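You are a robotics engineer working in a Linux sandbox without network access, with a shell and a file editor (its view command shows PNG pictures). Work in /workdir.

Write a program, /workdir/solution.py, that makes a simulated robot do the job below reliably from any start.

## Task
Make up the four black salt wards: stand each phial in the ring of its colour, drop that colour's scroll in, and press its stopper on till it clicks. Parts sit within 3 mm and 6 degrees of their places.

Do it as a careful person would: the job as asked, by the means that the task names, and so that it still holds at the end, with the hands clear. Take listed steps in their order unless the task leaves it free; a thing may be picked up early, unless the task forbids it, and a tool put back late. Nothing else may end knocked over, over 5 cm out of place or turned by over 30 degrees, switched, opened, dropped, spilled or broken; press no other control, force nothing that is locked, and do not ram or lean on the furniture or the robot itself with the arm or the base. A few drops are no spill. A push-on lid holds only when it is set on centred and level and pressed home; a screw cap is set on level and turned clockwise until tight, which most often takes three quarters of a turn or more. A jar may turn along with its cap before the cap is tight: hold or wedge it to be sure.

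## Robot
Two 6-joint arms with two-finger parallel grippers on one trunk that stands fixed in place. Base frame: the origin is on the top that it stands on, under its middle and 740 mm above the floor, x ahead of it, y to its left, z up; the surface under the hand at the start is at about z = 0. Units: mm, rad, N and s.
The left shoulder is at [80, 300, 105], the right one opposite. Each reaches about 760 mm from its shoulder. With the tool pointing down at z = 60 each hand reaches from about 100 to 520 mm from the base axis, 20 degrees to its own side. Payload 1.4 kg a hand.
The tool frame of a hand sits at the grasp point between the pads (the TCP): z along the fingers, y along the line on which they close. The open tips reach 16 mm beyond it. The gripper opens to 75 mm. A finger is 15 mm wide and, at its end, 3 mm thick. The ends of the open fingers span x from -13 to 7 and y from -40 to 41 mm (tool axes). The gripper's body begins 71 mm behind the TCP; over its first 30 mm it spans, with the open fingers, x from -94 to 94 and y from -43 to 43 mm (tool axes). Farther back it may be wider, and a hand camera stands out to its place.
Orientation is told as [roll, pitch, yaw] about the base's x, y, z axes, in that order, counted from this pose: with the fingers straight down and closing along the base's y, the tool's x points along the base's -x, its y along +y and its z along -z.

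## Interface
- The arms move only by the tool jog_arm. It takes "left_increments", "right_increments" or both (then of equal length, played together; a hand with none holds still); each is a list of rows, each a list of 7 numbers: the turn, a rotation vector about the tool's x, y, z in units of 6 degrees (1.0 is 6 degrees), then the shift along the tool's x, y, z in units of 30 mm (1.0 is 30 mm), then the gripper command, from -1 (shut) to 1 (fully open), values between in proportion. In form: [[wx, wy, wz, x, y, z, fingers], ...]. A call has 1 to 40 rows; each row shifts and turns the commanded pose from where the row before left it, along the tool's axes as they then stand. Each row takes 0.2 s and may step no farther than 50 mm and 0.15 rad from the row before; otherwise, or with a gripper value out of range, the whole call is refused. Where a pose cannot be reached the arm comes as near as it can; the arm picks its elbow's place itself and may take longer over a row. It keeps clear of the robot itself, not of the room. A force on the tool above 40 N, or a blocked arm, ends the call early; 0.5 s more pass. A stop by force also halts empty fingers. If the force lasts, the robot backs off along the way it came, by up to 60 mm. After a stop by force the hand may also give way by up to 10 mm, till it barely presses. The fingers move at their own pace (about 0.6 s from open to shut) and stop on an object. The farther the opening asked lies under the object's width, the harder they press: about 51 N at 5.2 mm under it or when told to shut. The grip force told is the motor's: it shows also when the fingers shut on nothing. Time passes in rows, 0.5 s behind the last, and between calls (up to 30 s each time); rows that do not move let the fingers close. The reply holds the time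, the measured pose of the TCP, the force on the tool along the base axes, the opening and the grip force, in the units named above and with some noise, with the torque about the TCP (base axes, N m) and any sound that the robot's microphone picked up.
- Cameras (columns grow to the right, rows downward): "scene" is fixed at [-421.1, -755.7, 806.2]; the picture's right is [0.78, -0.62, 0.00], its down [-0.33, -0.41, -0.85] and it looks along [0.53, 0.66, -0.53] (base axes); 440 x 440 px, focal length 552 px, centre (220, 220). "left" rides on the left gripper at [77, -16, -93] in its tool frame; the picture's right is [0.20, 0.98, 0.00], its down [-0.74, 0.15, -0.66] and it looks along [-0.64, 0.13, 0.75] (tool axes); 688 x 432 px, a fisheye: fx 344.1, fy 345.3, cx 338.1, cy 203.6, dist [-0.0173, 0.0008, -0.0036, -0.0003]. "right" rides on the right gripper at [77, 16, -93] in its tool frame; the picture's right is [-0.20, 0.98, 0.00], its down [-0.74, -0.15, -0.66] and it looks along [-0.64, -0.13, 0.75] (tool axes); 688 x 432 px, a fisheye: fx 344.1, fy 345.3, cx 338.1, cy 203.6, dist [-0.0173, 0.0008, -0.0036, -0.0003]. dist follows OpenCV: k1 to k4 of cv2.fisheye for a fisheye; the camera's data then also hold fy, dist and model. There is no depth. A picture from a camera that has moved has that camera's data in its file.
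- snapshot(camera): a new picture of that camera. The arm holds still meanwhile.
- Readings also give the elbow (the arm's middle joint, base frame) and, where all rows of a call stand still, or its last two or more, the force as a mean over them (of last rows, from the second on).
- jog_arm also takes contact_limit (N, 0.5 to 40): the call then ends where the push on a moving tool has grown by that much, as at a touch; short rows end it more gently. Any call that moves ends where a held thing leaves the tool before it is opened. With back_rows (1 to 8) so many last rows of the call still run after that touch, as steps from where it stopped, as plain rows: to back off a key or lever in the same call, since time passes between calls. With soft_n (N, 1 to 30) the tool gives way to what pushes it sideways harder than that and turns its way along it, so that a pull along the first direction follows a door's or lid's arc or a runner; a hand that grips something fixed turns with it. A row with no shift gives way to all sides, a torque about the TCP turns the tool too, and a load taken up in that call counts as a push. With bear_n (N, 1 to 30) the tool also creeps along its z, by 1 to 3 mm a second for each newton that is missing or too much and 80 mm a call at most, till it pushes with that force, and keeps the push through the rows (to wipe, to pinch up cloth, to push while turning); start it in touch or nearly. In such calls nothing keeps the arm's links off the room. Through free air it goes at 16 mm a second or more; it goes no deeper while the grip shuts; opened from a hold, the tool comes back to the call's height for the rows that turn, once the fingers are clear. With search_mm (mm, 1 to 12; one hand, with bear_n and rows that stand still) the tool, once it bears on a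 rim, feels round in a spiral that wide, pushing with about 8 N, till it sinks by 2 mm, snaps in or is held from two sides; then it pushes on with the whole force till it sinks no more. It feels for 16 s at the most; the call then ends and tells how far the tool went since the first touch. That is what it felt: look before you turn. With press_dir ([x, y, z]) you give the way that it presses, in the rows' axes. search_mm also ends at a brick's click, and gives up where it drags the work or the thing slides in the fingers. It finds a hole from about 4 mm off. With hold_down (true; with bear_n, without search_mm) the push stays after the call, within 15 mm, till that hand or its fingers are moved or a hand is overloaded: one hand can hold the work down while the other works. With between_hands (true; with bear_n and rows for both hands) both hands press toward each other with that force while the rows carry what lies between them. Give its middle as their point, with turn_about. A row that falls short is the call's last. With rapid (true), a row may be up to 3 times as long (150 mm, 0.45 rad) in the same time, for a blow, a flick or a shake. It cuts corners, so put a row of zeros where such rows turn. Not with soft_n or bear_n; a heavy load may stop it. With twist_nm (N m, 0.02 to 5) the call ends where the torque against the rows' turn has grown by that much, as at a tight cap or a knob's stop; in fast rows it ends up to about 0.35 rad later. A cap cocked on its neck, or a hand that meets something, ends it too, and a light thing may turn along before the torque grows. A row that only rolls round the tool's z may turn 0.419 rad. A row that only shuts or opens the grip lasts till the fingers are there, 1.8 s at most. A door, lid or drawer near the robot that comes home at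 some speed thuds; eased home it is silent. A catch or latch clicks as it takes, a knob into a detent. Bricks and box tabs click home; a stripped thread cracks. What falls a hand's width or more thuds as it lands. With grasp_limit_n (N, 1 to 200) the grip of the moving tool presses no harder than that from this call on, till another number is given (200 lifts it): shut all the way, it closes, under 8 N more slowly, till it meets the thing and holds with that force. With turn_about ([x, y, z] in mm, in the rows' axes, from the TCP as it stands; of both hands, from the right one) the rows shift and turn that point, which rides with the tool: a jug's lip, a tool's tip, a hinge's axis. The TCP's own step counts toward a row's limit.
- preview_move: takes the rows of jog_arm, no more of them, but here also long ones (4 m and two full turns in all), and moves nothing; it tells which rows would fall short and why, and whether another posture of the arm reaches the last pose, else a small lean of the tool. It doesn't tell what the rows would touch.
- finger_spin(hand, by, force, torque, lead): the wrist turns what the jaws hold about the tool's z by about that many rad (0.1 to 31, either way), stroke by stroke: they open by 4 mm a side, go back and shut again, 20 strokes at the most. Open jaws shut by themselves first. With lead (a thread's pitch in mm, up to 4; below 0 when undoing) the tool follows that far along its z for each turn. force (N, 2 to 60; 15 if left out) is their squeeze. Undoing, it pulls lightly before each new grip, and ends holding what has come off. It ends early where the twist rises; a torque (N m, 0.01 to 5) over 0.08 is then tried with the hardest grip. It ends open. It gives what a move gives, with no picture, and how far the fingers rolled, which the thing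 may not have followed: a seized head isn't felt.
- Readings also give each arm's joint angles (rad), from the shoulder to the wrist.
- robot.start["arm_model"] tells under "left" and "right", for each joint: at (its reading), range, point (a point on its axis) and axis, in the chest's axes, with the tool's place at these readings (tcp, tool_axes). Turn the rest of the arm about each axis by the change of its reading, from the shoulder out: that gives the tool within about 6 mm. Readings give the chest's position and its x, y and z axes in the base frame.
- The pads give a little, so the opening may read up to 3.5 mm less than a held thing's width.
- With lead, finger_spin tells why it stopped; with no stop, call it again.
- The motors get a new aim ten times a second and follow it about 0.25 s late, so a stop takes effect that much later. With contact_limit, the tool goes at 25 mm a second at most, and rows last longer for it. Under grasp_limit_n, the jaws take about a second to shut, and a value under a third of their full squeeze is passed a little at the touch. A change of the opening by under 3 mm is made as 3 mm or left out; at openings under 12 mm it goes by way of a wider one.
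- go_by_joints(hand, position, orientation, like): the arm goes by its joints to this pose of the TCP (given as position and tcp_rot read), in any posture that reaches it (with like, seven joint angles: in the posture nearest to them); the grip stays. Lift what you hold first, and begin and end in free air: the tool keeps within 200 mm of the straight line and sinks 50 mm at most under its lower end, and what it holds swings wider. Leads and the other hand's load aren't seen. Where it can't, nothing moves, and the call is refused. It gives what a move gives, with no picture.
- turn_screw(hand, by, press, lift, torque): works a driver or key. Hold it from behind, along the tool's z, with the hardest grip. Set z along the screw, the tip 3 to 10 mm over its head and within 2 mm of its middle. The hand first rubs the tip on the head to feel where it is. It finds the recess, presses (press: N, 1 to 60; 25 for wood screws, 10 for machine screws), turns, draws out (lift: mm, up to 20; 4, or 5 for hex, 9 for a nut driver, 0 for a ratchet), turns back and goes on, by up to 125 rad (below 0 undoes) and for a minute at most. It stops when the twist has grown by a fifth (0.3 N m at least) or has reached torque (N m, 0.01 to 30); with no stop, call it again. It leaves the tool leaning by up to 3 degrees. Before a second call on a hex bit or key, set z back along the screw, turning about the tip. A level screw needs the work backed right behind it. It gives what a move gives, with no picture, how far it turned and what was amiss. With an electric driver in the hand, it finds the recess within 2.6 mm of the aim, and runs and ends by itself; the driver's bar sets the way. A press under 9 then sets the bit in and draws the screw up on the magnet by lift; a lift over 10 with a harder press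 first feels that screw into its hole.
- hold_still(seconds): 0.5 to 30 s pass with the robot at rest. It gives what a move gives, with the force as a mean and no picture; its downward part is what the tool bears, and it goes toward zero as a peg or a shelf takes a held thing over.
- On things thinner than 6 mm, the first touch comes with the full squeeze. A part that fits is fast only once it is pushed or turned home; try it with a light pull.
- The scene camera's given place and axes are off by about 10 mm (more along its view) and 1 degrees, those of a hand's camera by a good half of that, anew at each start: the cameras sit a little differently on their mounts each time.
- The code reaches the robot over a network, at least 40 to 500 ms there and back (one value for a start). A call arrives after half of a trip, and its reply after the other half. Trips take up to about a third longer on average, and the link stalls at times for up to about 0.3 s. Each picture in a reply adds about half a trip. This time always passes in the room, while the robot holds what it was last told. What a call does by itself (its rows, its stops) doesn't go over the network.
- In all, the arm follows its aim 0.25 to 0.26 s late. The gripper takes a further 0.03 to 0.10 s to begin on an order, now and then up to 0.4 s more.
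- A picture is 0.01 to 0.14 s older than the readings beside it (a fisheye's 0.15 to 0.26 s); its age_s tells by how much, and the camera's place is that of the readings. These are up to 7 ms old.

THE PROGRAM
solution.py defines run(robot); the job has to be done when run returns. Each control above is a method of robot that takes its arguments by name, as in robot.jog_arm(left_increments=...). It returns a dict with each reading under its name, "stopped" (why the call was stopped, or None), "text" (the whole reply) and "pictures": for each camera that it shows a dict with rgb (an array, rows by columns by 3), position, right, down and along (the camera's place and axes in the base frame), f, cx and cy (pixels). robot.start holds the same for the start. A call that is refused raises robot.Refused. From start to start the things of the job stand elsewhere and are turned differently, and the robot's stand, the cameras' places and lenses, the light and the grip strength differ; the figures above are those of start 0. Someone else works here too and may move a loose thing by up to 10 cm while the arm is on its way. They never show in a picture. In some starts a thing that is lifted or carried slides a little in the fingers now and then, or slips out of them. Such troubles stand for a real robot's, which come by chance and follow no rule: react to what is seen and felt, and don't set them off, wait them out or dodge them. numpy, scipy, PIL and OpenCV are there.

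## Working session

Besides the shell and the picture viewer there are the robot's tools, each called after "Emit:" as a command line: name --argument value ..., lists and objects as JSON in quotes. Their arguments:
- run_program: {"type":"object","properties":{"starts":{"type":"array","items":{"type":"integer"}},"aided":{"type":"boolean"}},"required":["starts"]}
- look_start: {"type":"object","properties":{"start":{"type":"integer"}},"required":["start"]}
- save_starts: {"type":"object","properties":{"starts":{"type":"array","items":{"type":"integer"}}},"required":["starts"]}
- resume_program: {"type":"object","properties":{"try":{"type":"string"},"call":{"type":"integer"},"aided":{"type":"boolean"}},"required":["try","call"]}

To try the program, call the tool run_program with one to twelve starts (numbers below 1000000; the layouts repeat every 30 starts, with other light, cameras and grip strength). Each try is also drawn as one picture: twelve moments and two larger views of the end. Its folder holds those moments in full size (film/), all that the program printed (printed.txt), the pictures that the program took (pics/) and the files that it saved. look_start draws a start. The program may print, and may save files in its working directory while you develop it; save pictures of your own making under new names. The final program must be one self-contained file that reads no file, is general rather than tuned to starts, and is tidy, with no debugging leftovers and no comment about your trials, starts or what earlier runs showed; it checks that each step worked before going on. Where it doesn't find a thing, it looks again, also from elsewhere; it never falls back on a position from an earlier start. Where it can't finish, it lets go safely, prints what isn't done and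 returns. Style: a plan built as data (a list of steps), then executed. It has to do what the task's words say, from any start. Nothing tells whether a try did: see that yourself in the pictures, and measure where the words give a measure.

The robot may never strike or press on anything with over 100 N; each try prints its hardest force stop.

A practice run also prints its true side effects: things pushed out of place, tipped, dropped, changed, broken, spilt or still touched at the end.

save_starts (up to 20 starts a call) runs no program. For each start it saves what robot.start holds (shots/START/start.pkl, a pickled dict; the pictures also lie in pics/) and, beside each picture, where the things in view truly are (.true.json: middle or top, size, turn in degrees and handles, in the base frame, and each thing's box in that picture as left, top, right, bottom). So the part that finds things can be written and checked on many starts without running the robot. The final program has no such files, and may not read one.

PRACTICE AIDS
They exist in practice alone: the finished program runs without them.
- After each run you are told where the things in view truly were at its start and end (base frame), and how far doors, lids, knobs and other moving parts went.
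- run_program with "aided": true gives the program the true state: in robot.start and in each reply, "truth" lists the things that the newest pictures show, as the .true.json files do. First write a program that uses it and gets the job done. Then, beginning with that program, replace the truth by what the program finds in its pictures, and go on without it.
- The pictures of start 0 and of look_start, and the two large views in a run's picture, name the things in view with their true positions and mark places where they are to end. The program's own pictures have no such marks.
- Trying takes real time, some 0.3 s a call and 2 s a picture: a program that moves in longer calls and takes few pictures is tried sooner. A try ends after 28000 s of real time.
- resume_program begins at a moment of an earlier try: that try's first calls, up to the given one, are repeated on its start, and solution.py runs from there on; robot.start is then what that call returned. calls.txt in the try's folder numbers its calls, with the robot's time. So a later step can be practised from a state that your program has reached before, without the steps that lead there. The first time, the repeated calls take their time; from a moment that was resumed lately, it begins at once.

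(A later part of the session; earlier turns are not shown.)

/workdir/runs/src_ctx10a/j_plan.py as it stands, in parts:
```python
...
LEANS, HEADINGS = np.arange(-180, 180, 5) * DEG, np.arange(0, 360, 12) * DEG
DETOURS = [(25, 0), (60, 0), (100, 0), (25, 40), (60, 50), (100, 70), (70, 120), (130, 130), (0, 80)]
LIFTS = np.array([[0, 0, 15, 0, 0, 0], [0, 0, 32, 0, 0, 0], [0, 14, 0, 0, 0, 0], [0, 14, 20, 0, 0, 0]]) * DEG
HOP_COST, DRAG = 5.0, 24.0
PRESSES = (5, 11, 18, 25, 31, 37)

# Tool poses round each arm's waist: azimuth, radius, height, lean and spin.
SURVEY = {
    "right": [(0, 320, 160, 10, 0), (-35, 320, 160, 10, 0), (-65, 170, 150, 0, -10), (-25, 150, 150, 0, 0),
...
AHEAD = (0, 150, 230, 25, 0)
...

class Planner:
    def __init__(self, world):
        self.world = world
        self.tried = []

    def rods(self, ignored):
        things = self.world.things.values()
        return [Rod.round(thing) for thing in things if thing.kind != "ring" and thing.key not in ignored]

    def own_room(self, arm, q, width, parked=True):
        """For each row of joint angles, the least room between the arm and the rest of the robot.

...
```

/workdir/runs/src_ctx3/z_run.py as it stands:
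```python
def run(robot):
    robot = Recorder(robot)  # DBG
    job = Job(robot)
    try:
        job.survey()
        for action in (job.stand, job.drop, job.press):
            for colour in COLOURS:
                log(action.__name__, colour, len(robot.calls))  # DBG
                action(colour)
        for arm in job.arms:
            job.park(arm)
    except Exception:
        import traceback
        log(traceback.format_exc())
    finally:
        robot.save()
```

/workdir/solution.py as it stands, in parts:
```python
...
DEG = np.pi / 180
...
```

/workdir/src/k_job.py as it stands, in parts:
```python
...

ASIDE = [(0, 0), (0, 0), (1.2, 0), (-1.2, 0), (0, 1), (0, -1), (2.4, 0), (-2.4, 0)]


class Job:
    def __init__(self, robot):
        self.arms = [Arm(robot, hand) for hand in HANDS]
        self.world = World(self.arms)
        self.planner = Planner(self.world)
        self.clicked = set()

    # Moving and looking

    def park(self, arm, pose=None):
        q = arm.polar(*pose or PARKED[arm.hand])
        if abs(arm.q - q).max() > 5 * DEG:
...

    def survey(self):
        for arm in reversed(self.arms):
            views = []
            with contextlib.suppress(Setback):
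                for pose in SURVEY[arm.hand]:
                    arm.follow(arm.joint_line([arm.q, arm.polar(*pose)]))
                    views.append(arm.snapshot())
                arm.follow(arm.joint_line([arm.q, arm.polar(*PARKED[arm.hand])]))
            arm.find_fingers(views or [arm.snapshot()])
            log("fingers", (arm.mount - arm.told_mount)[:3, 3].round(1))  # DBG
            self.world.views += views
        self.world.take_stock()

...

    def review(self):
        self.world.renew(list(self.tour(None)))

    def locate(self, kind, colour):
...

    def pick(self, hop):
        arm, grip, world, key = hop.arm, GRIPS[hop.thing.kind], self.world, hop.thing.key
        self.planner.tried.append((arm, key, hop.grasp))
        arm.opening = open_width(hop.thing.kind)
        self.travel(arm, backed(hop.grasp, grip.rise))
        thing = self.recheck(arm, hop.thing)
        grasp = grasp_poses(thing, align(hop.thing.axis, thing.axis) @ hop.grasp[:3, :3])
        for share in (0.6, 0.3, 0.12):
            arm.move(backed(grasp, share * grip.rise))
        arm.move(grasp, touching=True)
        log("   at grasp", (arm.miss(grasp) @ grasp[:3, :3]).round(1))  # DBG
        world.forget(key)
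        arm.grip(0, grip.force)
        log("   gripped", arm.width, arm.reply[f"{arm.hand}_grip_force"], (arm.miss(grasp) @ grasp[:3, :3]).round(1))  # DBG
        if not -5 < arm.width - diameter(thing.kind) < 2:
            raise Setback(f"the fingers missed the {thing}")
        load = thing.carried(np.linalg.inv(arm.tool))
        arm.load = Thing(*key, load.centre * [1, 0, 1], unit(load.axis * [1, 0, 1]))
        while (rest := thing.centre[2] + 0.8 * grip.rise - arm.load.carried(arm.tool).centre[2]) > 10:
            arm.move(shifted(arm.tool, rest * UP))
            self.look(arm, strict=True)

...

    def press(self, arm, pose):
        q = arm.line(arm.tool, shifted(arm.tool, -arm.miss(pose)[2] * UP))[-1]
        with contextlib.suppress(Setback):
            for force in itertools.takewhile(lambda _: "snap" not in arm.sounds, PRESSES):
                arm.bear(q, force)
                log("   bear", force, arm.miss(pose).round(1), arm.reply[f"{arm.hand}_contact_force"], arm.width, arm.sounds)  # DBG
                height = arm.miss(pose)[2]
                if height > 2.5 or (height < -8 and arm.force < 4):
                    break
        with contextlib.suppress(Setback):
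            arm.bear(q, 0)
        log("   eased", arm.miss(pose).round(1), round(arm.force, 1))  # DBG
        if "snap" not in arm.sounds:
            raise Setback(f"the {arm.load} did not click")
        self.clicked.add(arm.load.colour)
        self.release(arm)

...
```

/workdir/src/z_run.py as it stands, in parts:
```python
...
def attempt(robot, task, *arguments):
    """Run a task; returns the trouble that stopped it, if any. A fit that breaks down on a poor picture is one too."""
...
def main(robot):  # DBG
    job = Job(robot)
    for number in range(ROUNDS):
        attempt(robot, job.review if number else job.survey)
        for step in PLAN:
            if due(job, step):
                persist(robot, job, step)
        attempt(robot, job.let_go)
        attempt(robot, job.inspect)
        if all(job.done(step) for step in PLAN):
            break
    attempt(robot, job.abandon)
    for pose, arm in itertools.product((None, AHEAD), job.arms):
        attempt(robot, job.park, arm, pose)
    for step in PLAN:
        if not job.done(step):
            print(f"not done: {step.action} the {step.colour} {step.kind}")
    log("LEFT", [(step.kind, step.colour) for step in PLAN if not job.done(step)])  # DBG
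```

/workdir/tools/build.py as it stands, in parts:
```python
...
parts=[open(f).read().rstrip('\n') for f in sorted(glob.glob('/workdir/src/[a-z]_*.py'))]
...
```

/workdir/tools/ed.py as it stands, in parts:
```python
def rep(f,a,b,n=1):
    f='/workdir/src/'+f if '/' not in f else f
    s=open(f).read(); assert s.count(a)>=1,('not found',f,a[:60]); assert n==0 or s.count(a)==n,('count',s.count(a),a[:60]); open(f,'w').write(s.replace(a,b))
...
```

Emit:
run_program --starts '[36,49,111,46,55,37,45]' --aided true

```text
start 36: the program ran to its end; ended at 652 s after 353 calls; force stops 0; side effects: none; picture: runs/027_start36/film.png
truly, at the start (base frame, mm): soapstone holder middle [349.0, -98.0, 16.0], turned 25.0 degrees; green phial middle [390.0, 230.0, 54.0], turned -91.0 degrees; green scroll middle [479.0, -489.0, 18.0], turned -83.0 degrees; yellow phial middle [258.0, 233.0, 54.0], turned -91.0 degrees; yellow scroll middle [467.0, -250.0, 18.0], turned 52.0 degrees; red phial middle [454.0, 139.0, 54.0], turned -91.0 degrees; red scroll middle [157.0, -235.0, 18.0], turned 93.0 degrees; blue phial middle [322.0, 142.0, 54.0], turned -91.0 degrees; blue scroll middle [353.0, -463.0, 18.0], turned -155.0 degrees; green stopper middle [317.0, -245.0, 12.0], turned 150.0 degrees; yellow stopper middle [423.0, -260.0, 12.0], turned 78.0 degrees; red stopper middle [387.0, -338.0, 30.0], turned 93.0 degrees; blue stopper middle [211.0, -482.0, 12.0], turned 9.0 degrees; stopper board middle [360.0, -359.0, 9.0], turned -90.0 degrees; phial board middle [357.0, 191.0, 9.0], turned -91.0 degrees; ward set leaflet middle [632.0, -74.0, 133.0], turned -90.0 degrees
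truly, at the end (base frame, mm): soapstone holder middle [349.0, -98.0, 16.0], turned 25.0 degrees; green phial middle [276.0, -133.0, 60.0], turned -145.0 degrees; green scroll middle [276.0, -133.0, 80.0], turned -16.0 degrees; yellow phial middle [325.0, -110.0, 60.0], turned -169.0 degrees; yellow scroll middle [323.0, -110.0, 80.0], turned 76.0 degrees; red phial middle [374.0, -87.0, 60.0], turned -121.0 degrees; red scroll middle [373.0, -88.0, 80.0], turned 149.0 degrees; blue phial middle [422.0, -63.0, 60.0], turned -157.0 degrees; blue scroll middle [420.0, -63.0, 80.0], turned -95.0 degrees; green stopper middle [276.0, -133.0, 113.0], turned 150.0 degrees; yellow stopper middle [325.0, -110.0, 113.0], turned 97.0 degrees; red stopper middle [374.0, -87.0, 113.0], turned 129.0 degrees; blue stopper middle [422.0, -63.0, 113.0], turned 81.0 degrees; stopper board middle [360.0, -359.0, 9.0], turned -90.0 degrees; phial board middle [357.0, 191.0, 9.0], turned -91.0 degrees; purple t-shirt middle [190.0, -690.0, 26.0], its own corners (two of the hem, then the upper outer ends) [[102.0, -643.0, 2.0], [218.0, -761.0, 2.0], [237.0, -739.0, 16.0], [168.0, -616.0, 1.0]], the middle of its top edge [297.0, -754.0, 8.0], 20% lying open
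setback: the red stopper is not where it seemed

start 49: the program ran to its end; ended at 818 s after 451 calls; force stops 0; side effects: none; picture: runs/027_start49/film.png
truly, at the start (base frame, mm): soapstone holder middle [376.0, -16.0, 16.0], turned -128.0 degrees; green phial middle [377.0, 311.0, 54.0], turned -84.0 degrees; green scroll middle [308.0, -416.0, 18.0], turned -94.0 degrees; yellow phial middle [245.0, 297.0, 54.0], turned -84.0 degrees; yellow scroll middle [477.0, -341.0, 36.0], turned 133.0 degrees; red phial middle [451.0, 228.0, 54.0], turned -84.0 degrees; red scroll middle [227.0, -181.0, 18.0], turned 114.0 degrees; blue phial middle [320.0, 214.0, 54.0], turned -84.0 degrees; blue scroll middle [426.0, -278.0, 36.0], turned -74.0 degrees; green stopper middle [414.0, -210.0, 12.0], turned -46.0 degrees; yellow stopper middle [497.0, -273.0, 30.0], turned 13.0 degrees; red stopper middle [465.0, -435.0, 12.0], turned 5.0 degrees; blue stopper middle [201.0, -418.0, 12.0], turned -66.0 degrees; stopper board middle [360.0, -309.0, 9.0], turned -90.0 degrees; phial board middle [349.0, 268.0, 9.0], turned -84.0 degrees; ward set leaflet middle [617.0, -34.0, 133.0], turned -90.0 degrees
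truly, at the end (base frame, mm): soapstone holder middle [376.0, -16.0, 16.0], turned -128.0 degrees; green phial middle [425.0, 47.0, 60.0], turned -120.0 degrees; green scroll middle [426.0, 48.0, 80.0], turned -30.0 degrees; yellow phial middle [393.0, 5.0, 60.0], turned 143.0 degrees; yellow scroll middle [391.0, 4.0, 80.0], turned -124.0 degrees; red phial middle [360.0, -38.0, 60.0], turned -122.0 degrees; red scroll middle [359.0, -37.0, 80.0], turned 144.0 degrees; blue phial middle [327.0, -80.0, 60.0], turned -151.0 degrees; blue scroll middle [327.0, -79.0, 80.0], turned -104.0 degrees; green stopper middle [425.0, 47.0, 113.0], turned -1.0 degrees; yellow stopper middle [393.0, 5.0, 113.0], turned 54.0 degrees; red stopper middle [360.0, -38.0, 113.0], turned 59.0 degrees; blue stopper middle [327.0, -80.0, 113.0], turned 59.0 degrees; phial board middle [349.0, 268.0, 9.0], turned -84.0 degrees; stopper board middle [360.0, -309.0, 9.0], turned -90.0 degrees; purple t-shirt middle [190.0, -640.0, 26.0], its own corners (two of the hem, then the upper outer ends) [[102.0, -593.0, 2.0], [218.0, -711.0, 2.0], [237.0, -689.0, 16.0], [168.0, -566.0, 1.0]], the middle of its top edge [297.0, -704.0, 8.0], 20% lying open
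setback: the blue scroll is not where it seemed
setback: the blue scroll is not where it seemed
setback: the yellow scroll is not where it seemed
setback: the yellow scroll is not where it seemed
setback: the yellow scroll is not where it seemed
setback: the yellow scroll is not where it seemed

start 111: the program ran to its end; ended at 792 s after 448 calls; force stops 0; side effects: none; picture: runs/027_start111/film.png
truly, at the start (base frame, mm): soapstone holder middle [358.0, -145.0, 16.0], turned 177.0 degrees; green phial middle [385.0, 244.0, 54.0], turned -89.0 degrees; green scroll middle [472.0, -245.0, 18.0], turned 10.0 degrees; yellow phial middle [253.0, 243.0, 54.0], turned -89.0 degrees; yellow scroll middle [381.0, -445.0, 18.0], turned -64.0 degrees; red phial middle [452.0, 155.0, 54.0], turned -89.0 degrees; red scroll middle [240.0, -271.0, 18.0], turned 49.0 degrees; blue phial middle [320.0, 153.0, 54.0], turned -89.0 degrees; blue scroll middle [403.0, -400.0, 36.0], turned 3.0 degrees; green stopper middle [454.0, -285.0, 30.0], turned 91.0 degrees; yellow stopper middle [310.0, -413.0, 30.0], turned 19.0 degrees; red stopper middle [491.0, -466.0, 12.0], turned -146.0 degrees; blue stopper middle [263.0, -360.0, 30.0], turned 8.0 degrees; stopper board middle [360.0, -359.0, 9.0], turned -90.0 degrees; phial board middle [354.0, 204.0, 9.0], turned -89.0 degrees; ward set leaflet middle [627.0, -84.0, 133.0], turned -89.0 degrees
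truly, at the end (base frame, mm): soapstone holder middle [358.0, -145.0, 16.0], turned 177.0 degrees; green phial middle [440.0, -149.0, 60.0], turned -102.0 degrees; green scroll middle [438.0, -149.0, 80.0], turned 26.0 degrees; yellow phial middle [386.0, -146.0, 60.0], turned -114.0 degrees; yellow scroll middle [386.0, -147.0, 80.0], turned -10.0 degrees; red phial middle [331.0, -144.0, 60.0], turned -125.0 degrees; red scroll middle [332.0, -143.0, 80.0], turned 19.0 degrees; blue phial middle [277.0, -141.0, 60.0], turned -101.0 degrees; blue scroll middle [277.0, -143.0, 80.0], turned 49.0 degrees; green stopper middle [440.0, -149.0, 113.0], turned 110.0 degrees; yellow stopper middle [386.0, -146.0, 113.0], turned 73.0 degrees; red stopper middle [331.0, -144.0, 113.0], turned -105.0 degrees; blue stopper middle [277.0, -141.0, 113.0], turned 21.0 degrees; stopper board middle [360.0, -359.0, 9.0], turned -90.0 degrees; phial board middle [354.0, 204.0, 9.0], turned -89.0 degrees; purple t-shirt middle [190.0, -690.0, 26.0], its own corners (two of the hem, then the upper outer ends) [[102.0, -643.0, 2.0], [218.0, -761.0, 2.0], [237.0, -739.0, 16.0], [168.0, -616.0, 1.0]], the middle of its top edge [297.0, -754.0, 8.0], 20% lying open
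setback: the blue scroll is not where it seemed
setback: the green stopper is not where it seemed
setback: the green stopper is not where it seemed
setback: the green stopper is not where it seemed
setback: the green stopper is not where it seemed
setback: the blue stopper is not where it seemed
setback: the yellow stopper is not where it seemed

start 46: the program ran to its end; ended at 693 s after 393 calls; force stops 0; side effects: none; picture: runs/027_start46/film.png
truly, at the start (base frame, mm): soapstone holder middle [368.0, 87.0, 16.0], turned -47.0 degrees; green phial middle [385.0, 428.0, 54.0], turned -89.0 degrees; green scroll middle [442.0, -264.0, 18.0], turned -124.0 degrees; yellow phial middle [253.0, 425.0, 54.0], turned -89.0 degrees; yellow scroll middle [475.0, -113.0, 36.0], turned -40.0 degrees; red phial middle [453.0, 339.0, 54.0], turned -89.0 degrees; red scroll middle [215.0, -40.0, 8.0], turned 179.0 degrees; blue phial middle [321.0, 336.0, 54.0], turned -89.0 degrees; blue scroll middle [332.0, -135.0, 36.0], turned -63.0 degrees; green stopper middle [340.0, -178.0, 30.0], turned -85.0 degrees; yellow stopper middle [381.0, -110.0, 30.0], turned -151.0 degrees; red stopper middle [388.0, -265.0, 12.0], turned 5.0 degrees; blue stopper middle [196.0, -192.0, 30.0], turned 83.0 degrees; phial board middle [354.0, 387.0, 9.0], turned -89.0 degrees; stopper board middle [338.0, -141.0, 9.0], turned -91.0 degrees; purple t-shirt middle [190.0, -490.0, 26.0], its own corners (two of the hem, then the upper outer ends) [[102.0, -443.0, 2.0], [218.0, -561.0, 2.0], [237.0, -539.0, 16.0], [168.0, -416.0, 1.0]], the middle of its top edge [297.0, -554.0, 8.0], 20% lying open
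truly, at the end (base frame, mm): soapstone holder middle [368.0, 87.0, 16.0], turned -47.0 degrees; green phial middle [314.0, 146.0, 60.0], turned -143.0 degrees; green scroll middle [315.0, 145.0, 80.0], turned -80.0 degrees; yellow phial middle [350.0, 106.0, 60.0], turned -155.0 degrees; yellow scroll middle [350.0, 106.0, 80.0], turned -9.0 degrees; red phial middle [387.0, 67.0, 60.0], turned -140.0 degrees; red scroll middle [388.0, 68.0, 80.0], turned -160.0 degrees; blue phial middle [423.0, 27.0, 60.0], turned -138.0 degrees; blue scroll middle [424.0, 26.0, 80.0], turned -39.0 degrees; green stopper middle [314.0, 146.0, 113.0], turned -37.0 degrees; yellow stopper middle [350.0, 106.0, 113.0], turned -132.0 degrees; red stopper middle [387.0, 67.0, 113.0], turned 40.0 degrees; blue stopper middle [423.0, 27.0, 113.0], turned 119.0 degrees; purple t-shirt middle [190.0, -490.0, 26.0], its own corners (two of the hem, then the upper outer ends) [[102.0, -443.0, 2.0], [218.0, -561.0, 2.0], [237.0, -539.0, 16.0], [168.0, -416.0, 1.0]], the middle of its top edge [297.0, -554.0, 8.0], 20% lying open; phial board middle [354.0, 387.0, 9.0], turned -89.0 degrees; stopper board middle [338.0, -141.0, 9.0], turned -91.0 degrees
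setback: the red phial is not where it seemed
setback: the green phial is not where it seemed
setback: the blue phial is not where it seemed
setback: the yellow phial is not where it seemed

start 55: the program ran to its end; ended at 605 s after 361 calls; force stops 0; side effects: none; picture: runs/027_start55/film.png
truly, at the start (base frame, mm): soapstone holder middle [352.0, 71.0, 16.0], turned -5.0 degrees; green phial middle [392.0, 431.0, 54.0], turned -90.0 degrees; green scroll middle [358.0, -94.0, 36.0], turned -96.0 degrees; yellow phial middle [260.0, 431.0, 54.0], turned -90.0 degrees; yellow scroll middle [436.0, -246.0, 18.0], turned -150.0 degrees; red phial middle [458.0, 341.0, 54.0], turned -90.0 degrees; red scroll middle [274.0, -102.0, 36.0], turned -81.0 degrees; blue phial middle [326.0, 341.0, 54.0], turned -90.0 degrees; blue scroll middle [437.0, -69.0, 18.0], turned -134.0 degrees; green stopper middle [366.0, -141.0, 30.0], turned -137.0 degrees; yellow stopper middle [383.0, -279.0, 12.0], turned 162.0 degrees; red stopper middle [549.0, -162.0, 12.0], turned -34.0 degrees; blue stopper middle [182.0, -226.0, 12.0], turned -52.0 degrees; phial board middle [360.0, 391.0, 9.0], turned -90.0 degrees; stopper board middle [360.0, -159.0, 9.0], turned -90.0 degrees; ward set leaflet middle [617.0, 116.0, 133.0], turned -90.0 degrees
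truly, at the end (base frame, mm): soapstone holder middle [352.0, 71.0, 16.0], turned -5.0 degrees; green phial middle [272.0, 78.0, 60.0], turned -161.0 degrees; green scroll middle [270.0, 79.0, 80.0], turned -114.0 degrees; yellow phial middle [325.0, 73.0, 60.0], turned -156.0 degrees; yellow scroll middle [324.0, 73.0, 80.0], turned -100.0 degrees; red phial middle [379.0, 69.0, 60.0], turned -138.0 degrees; red scroll middle [381.0, 70.0, 80.0], turned -47.0 degrees; blue phial middle [433.0, 65.0, 60.0], turned -132.0 degrees; blue scroll middle [433.0, 63.0, 80.0], turned -111.0 degrees; green stopper middle [272.0, 78.0, 113.0], turned -102.0 degrees; yellow stopper middle [325.0, 73.0, 113.0], turned -150.0 degrees; red stopper middle [379.0, 69.0, 113.0], turned 166.0 degrees; blue stopper middle [433.0, 65.0, 113.0], turned -124.0 degrees; phial board middle [360.0, 391.0, 9.0], turned -90.0 degrees; purple t-shirt middle [190.0, -490.0, 26.0], its own corners (two of the hem, then the upper outer ends) [[102.0, -443.0, 2.0], [218.0, -561.0, 2.0], [237.0, -539.0, 16.0], [168.0, -416.0, 1.0]], the middle of its top edge [297.0, -554.0, 8.0], 20% lying open; stopper board middle [360.0, -159.0, 9.0], turned -90.0 degrees
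setback: the red phial is not where it seemed
setback: the green phial is not where it seemed
setback: the blue phial is not where it seemed
setback: the yellow phial is not where it seemed

start 37: the program ran to its end; ended at 614 s after 349 calls; force stops 0; side effects: none; picture: runs/027_start37/film.png
truly, at the start (base frame, mm): soapstone holder middle [327.0, 102.0, 16.0], turned -37.0 degrees; green phial middle [392.0, 431.0, 54.0], turned -90.0 degrees; green scroll middle [376.0, -105.0, 36.0], turned -10.0 degrees; yellow phial middle [260.0, 431.0, 54.0], turned -90.0 degrees; yellow scroll middle [333.0, -53.0, 18.0], turned 135.0 degrees; red phial middle [458.0, 341.0, 54.0], turned -90.0 degrees; red scroll middle [195.0, -57.0, 8.0], turned 22.0 degrees; blue phial middle [326.0, 341.0, 54.0], turned -90.0 degrees; blue scroll middle [304.0, -151.0, 36.0], turned -147.0 degrees; green stopper middle [428.0, -127.0, 30.0], turned -108.0 degrees; yellow stopper middle [464.0, -263.0, 12.0], turned -43.0 degrees; red stopper middle [373.0, -202.0, 30.0], turned 127.0 degrees; blue stopper middle [157.0, -177.0, 12.0], turned -46.0 degrees; phial board middle [360.0, 391.0, 9.0], turned -90.0 degrees; stopper board middle [349.0, -157.0, 9.0], turned -90.0 degrees; purple t-shirt middle [190.0, -490.0, 26.0], its own corners (two of the hem, then the upper outer ends) [[102.0, -443.0, 2.0], [218.0, -561.0, 2.0], [237.0, -539.0, 16.0], [168.0, -416.0, 1.0]], the middle of its top edge [297.0, -554.0, 8.0], 20% lying open
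truly, at the end (base frame, mm): soapstone holder middle [327.0, 102.0, 16.0], turned -37.0 degrees; green phial middle [261.0, 151.0, 60.0], turned -150.0 degrees; green scroll middle [262.0, 151.0, 80.0], turned 0.0 degrees; yellow phial middle [305.0, 119.0, 60.0], turned -162.0 degrees; yellow scroll middle [303.0, 120.0, 80.0], turned 147.0 degrees; red phial middle [349.0, 86.0, 60.0], turned -140.0 degrees; red scroll middle [349.0, 87.0, 80.0], turned -48.0 degrees; blue phial middle [392.0, 53.0, 60.0], turned -138.0 degrees; blue scroll middle [390.0, 53.0, 80.0], turned -121.0 degrees; green stopper middle [261.0, 151.0, 113.0], turned -76.0 degrees; yellow stopper middle [305.0, 119.0, 113.0], turned -2.0 degrees; red stopper middle [349.0, 86.0, 113.0], turned 156.0 degrees; blue stopper middle [392.0, 53.0, 113.0], turned 2.0 degrees; purple t-shirt middle [190.0, -490.0, 26.0], its own corners (two of the hem, then the upper outer ends) [[102.0, -443.0, 2.0], [218.0, -561.0, 2.0], [237.0, -539.0, 16.0], [168.0, -416.0, 1.0]], the middle of its top edge [297.0, -554.0, 8.0], 20% lying open; phial board middle [360.0, 391.0, 9.0], turned -90.0 degrees; stopper board middle [349.0, -157.0, 9.0], turned -90.0 degrees
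setback: the green stopper is not where it seemed

start 45: the program ran to its end; ended at 826 s after 414 calls; force stops 0; side effects: none; picture: runs/027_start45/film.png
truly, at the start (base frame, mm): soapstone holder middle [419.0, 113.0, 16.0], turned 107.0 degrees; green phial middle [392.0, 431.0, 54.0], turned -90.0 degrees; green scroll middle [446.0, -285.0, 18.0], turned -167.0 degrees; yellow phial middle [260.0, 431.0, 54.0], turned -90.0 degrees; yellow scroll middle [453.0, -246.0, 18.0], turned 91.0 degrees; red phial middle [458.0, 341.0, 54.0], turned -90.0 degrees; red scroll middle [287.0, -104.0, 36.0], turned -90.0 degrees; blue phial middle [326.0, 341.0, 54.0], turned -90.0 degrees; blue scroll middle [416.0, -47.0, 18.0], turned -161.0 degrees; green stopper middle [305.0, -263.0, 13.0], turned 177.0 degrees; yellow stopper middle [394.0, -159.0, 30.0], turned 105.0 degrees; red stopper middle [385.0, -259.0, 12.0], turned -125.0 degrees; blue stopper middle [197.0, -208.0, 12.0], turned 72.0 degrees; phial board middle [360.0, 391.0, 9.0], turned -90.0 degrees; stopper board middle [360.0, -159.0, 9.0], turned -90.0 degrees; ward set leaflet middle [632.0, 140.0, 133.0], turned -90.0 degrees
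truly, at the end (base frame, mm): soapstone holder middle [419.0, 113.0, 16.0], turned 107.0 degrees; green phial middle [443.0, 36.0, 60.0], turned -145.0 degrees; green scroll middle [443.0, 35.0, 80.0], turned -156.0 degrees; yellow phial middle [427.0, 87.0, 60.0], turned -174.0 degrees; yellow scroll middle [425.0, 86.0, 80.0], turned 140.0 degrees; red phial middle [411.0, 139.0, 60.0], turned -127.0 degrees; red scroll middle [410.0, 138.0, 80.0], turned -59.0 degrees; blue phial middle [395.0, 190.0, 60.0], turned -150.0 degrees; blue scroll middle [396.0, 189.0, 80.0], turned -132.0 degrees; green stopper middle [443.0, 36.0, 113.0], turned -107.0 degrees; yellow stopper middle [427.0, 87.0, 113.0], turned 136.0 degrees; red stopper middle [411.0, 139.0, 113.0], turned -138.0 degrees; blue stopper middle [395.0, 190.0, 113.0], turned -179.0 degrees; phial board middle [360.0, 391.0, 9.0], turned -90.0 degrees; purple t-shirt middle [190.0, -490.0, 26.0], its own corners (two of the hem, then the upper outer ends) [[102.0, -443.0, 2.0], [218.0, -561.0, 2.0], [237.0, -539.0, 16.0], [168.0, -416.0, 1.0]], the middle of its top edge [297.0, -554.0, 8.0], 20% lying open; stopper board middle [360.0, -159.0, 9.0], turned -90.0 degrees
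```

```bash
cd /workdir/tools && python3 - <<'EOF'
from ed import *
rep('z_run.py','''    for pose, arm in itertools.product((None, AHEAD), job.arms):
        attempt(robot, job.park, arm, pose)
''','''    for arm in job.arms:
        attempt(robot, job.park, arm, AHEAD)
''')
rep('k_job.py','ASIDE = [','# Where to aim, one go after another, if a part catches on a rim: mm outward and sideways.\nASIDE = [')
rep('k_job.py','class Job:\n','class Job:\n    """Carries out the steps with both arms; one works while the other is parked."""\n\n')
rep('k_job.py','    def survey(self):\n','    def survey(self):\n        """Picture the table with each hand in turn, and find the parts."""\n')
rep('k_job.py','    def review(self):\n','    def review(self):\n        """Look over the whole table again."""\n')
rep('k_job.py','    def pick(self, hop):\n','    def pick(self, hop):\n        """Grip and lift a part, and make sure that it is in the hand."""\n')
rep('k_job.py','    def press(self, arm, pose):\n','    def press(self, arm, pose):\n        """Press harder and harder until the stopper is heard to click."""\n')
rep('j_plan.py','class Planner:\n','class Planner:\n    """Chooses grasps, places and ways that keep clear of all that is known."""\n\n')
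rep('j_plan.py','DETOURS = [','HOP_COST, DRAG = 5.0, 24.0\nPRESSES = (5, 11, 18, 25, 31, 37)\n\n# Ways round an obstacle: the tool raised and drawn in by so many mm, or the joints turned back by so much.\nDETOURS = [')
rep('j_plan.py',''' * DEG
HOP_COST, DRAG = 5.0, 24.0
PRESSES = (5, 11, 18, 25, 31, 37)
''',''' * DEG
''')
EOF
cd .. && python3 tools/build.py --final && python3 tools/lint.py 120 && cp solution.py runs/sol028.py && cp -r src runs/src_ctx10b && grep -n "#" solution.py | cut -c1-150; grep -n "open(\|log(\|truth\|DBG\|print(" solution.py | grep -v np.log; tail -62 solution.py; ls -d runs/*_start* | sed 's/.*start//' | sort -n | uniq | tr '\n' ' '
```

```text
2149 lines
UNUSED run 2133
UNUSED stand 2022
UNUSED press 2032
UNDEFINED set()
25:# ---------------------------------------------------------------- geometry
173:# ---------------------------------------------------------------- pictures
175:# Hues of the wooden table top and of empty glass, and how a scroll behind the glass turns its hue.
280:# ---------------------------------------------------------------- the parts
327:# One finger in the tool frame, y counted from its pad: the edges that the hand camera sees, and its bulk.
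421:# ---------------------------------------------------------------- seeing parts in one picture
423:# How a load may have slid in the fingers, the likeliest first: the ranges of its drop, side shift and swing
424:# (mm and degrees), how far a fit may depart from those, and the score that ends the search.
700:# ---------------------------------------------------------------- where an arm truly is
705:    # Rows: joint offsets, sag per N m, play, and shift and turn of the base and of the tool (mm and degrees).
850:# ---------------------------------------------------------------- what lies on the table
1187:# ---------------------------------------------------------------- free space
1327:# ---------------------------------------------------------------- moving an arm
1390:            # Count the remaining error towards the command, so that the next move makes up for it.
1462:# ---------------------------------------------------------------- choosing grasps and ways
1478:# Ways round an obstacle: the tool raised and drawn in by so many mm, or the joints turned back by so much.
1484:# Tool poses round each arm's waist: azimuth, radius, height, lean and spin.
1760:# ---------------------------------------------------------------- the job
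1762:# Where to aim, one go after another, if a part catches on a rim: mm outward and sideways.
1775:    # Moving and looking
1871:    # Handling a part
2020:    # The steps
2091:# ---------------------------------------------------------------- the plan
522:    def open(self):
964:        return max([0] + [box.size[2] for box in self.boxes.values() if box.footprint(place) < margin])
969:        under = {name for name, box in self.boxes.items() if box.footprint(place) < 20}
1199:    def footprint(self, points):
1204:        beside = self.footprint(thing.centre) > 0 and thing.floor < self.size[2] - 5
1302:        return *best_fit(pale, grid, lambda p: border(board.footprint(p)), np.arange(0, 180, 1.5) * DEG), name
1616:        room += [1.5 * abs(box.footprint(spots)) if name == "stopper board" else box.footprint(spots)
2110:        print(f"setback: {trouble}")
2149:            print(f"not done: {step.action} the {step.colour} {step.kind}")
            self.release(arm)


# ---------------------------------------------------------------- the plan

@dataclass(frozen=True)
class Step:
    action: str
    kind: str
    colour: str


PLAN = [Step(action, kind, colour) for action, kind in (("stand", "phial"), ("drop", "scroll"), ("press", "stopper"))
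        for colour in COLOURS]
ROUNDS, ATTEMPTS = 5, 4


def attempt(robot, task, *arguments):
    """Run a task; returns the trouble that stopped it, if any. A fit that breaks down on a poor picture is one too."""
    try:
        task(*arguments)
    except (Setback, robot.Refused, ValueError, LookupError, cv2.error) as trouble:
        print(f"setback: {trouble}")
        return trouble
    return None


def due(job, step):
    """Whether the step is the next one for its ward."""
    return step is next((other for other in PLAN if other.colour == step.colour and not job.done(other)), None)


def persist(robot, job, step):
    """Try a step until it is done; after every second setback, set the part down and check the holder."""
    for number in range(1, ATTEMPTS + 1):
        trouble = attempt(robot, job.carry_out, step)
        if trouble:
            attempt(robot, job.recover)
        if trouble and number % 2 == 0:
            attempt(robot, job.let_go)
            attempt(robot, job.inspect)
        if isinstance(trouble, Lost) or not due(job, step):
            break


def run(robot):
    job = Job(robot)
    for number in range(ROUNDS):
        attempt(robot, job.review if number else job.survey)
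        for step in PLAN:
            if due(job, step):
                persist(robot, job, step)
        attempt(robot, job.let_go)
        attempt(robot, job.inspect)
        if all(job.done(step) for step in PLAN):
            break
    attempt(robot, job.abandon)
    for arm in job.arms:
        attempt(robot, job.park, arm, AHEAD)
    for step in PLAN:
        if not job.done(step):
            print(f"not done: {step.action} the {step.colour} {step.kind}")
0 1 2 3 4 5 6 7 8 9 10 11 12 13 14 15 16 17 18 19 20 21 22 23 24 25 26 27 28 29 33 34 35 36 37 38 40 43 45 46 47 49 51 52 55 60 61 63 66 68 74 79 81 82 84 94 95 101 102 103 107 108 111 116 120 121 125 128 131 132 133 134 137 138 139 144 Traceback (most recent call last):
  File "<stdin>", line 15, in <module>
  File "/workdir/tools/ed.py", line 3, in rep
    s=open(f).read(); assert s.count(a)>=1,('not found',f,a[:60]); assert n==0 or s.count(a)==n,('count',s.count(a),a[:60]); open(f,'w').write(s.replace(a,b))
                                                                          ^^^^^^^^^^^^^^^^^^^^^
AssertionError: ('count', 2, ' * DEG\nHOP_COST, DRAG = 5.0, 24.0\nPRESSES = (5, 11, 18, 25, ')
```

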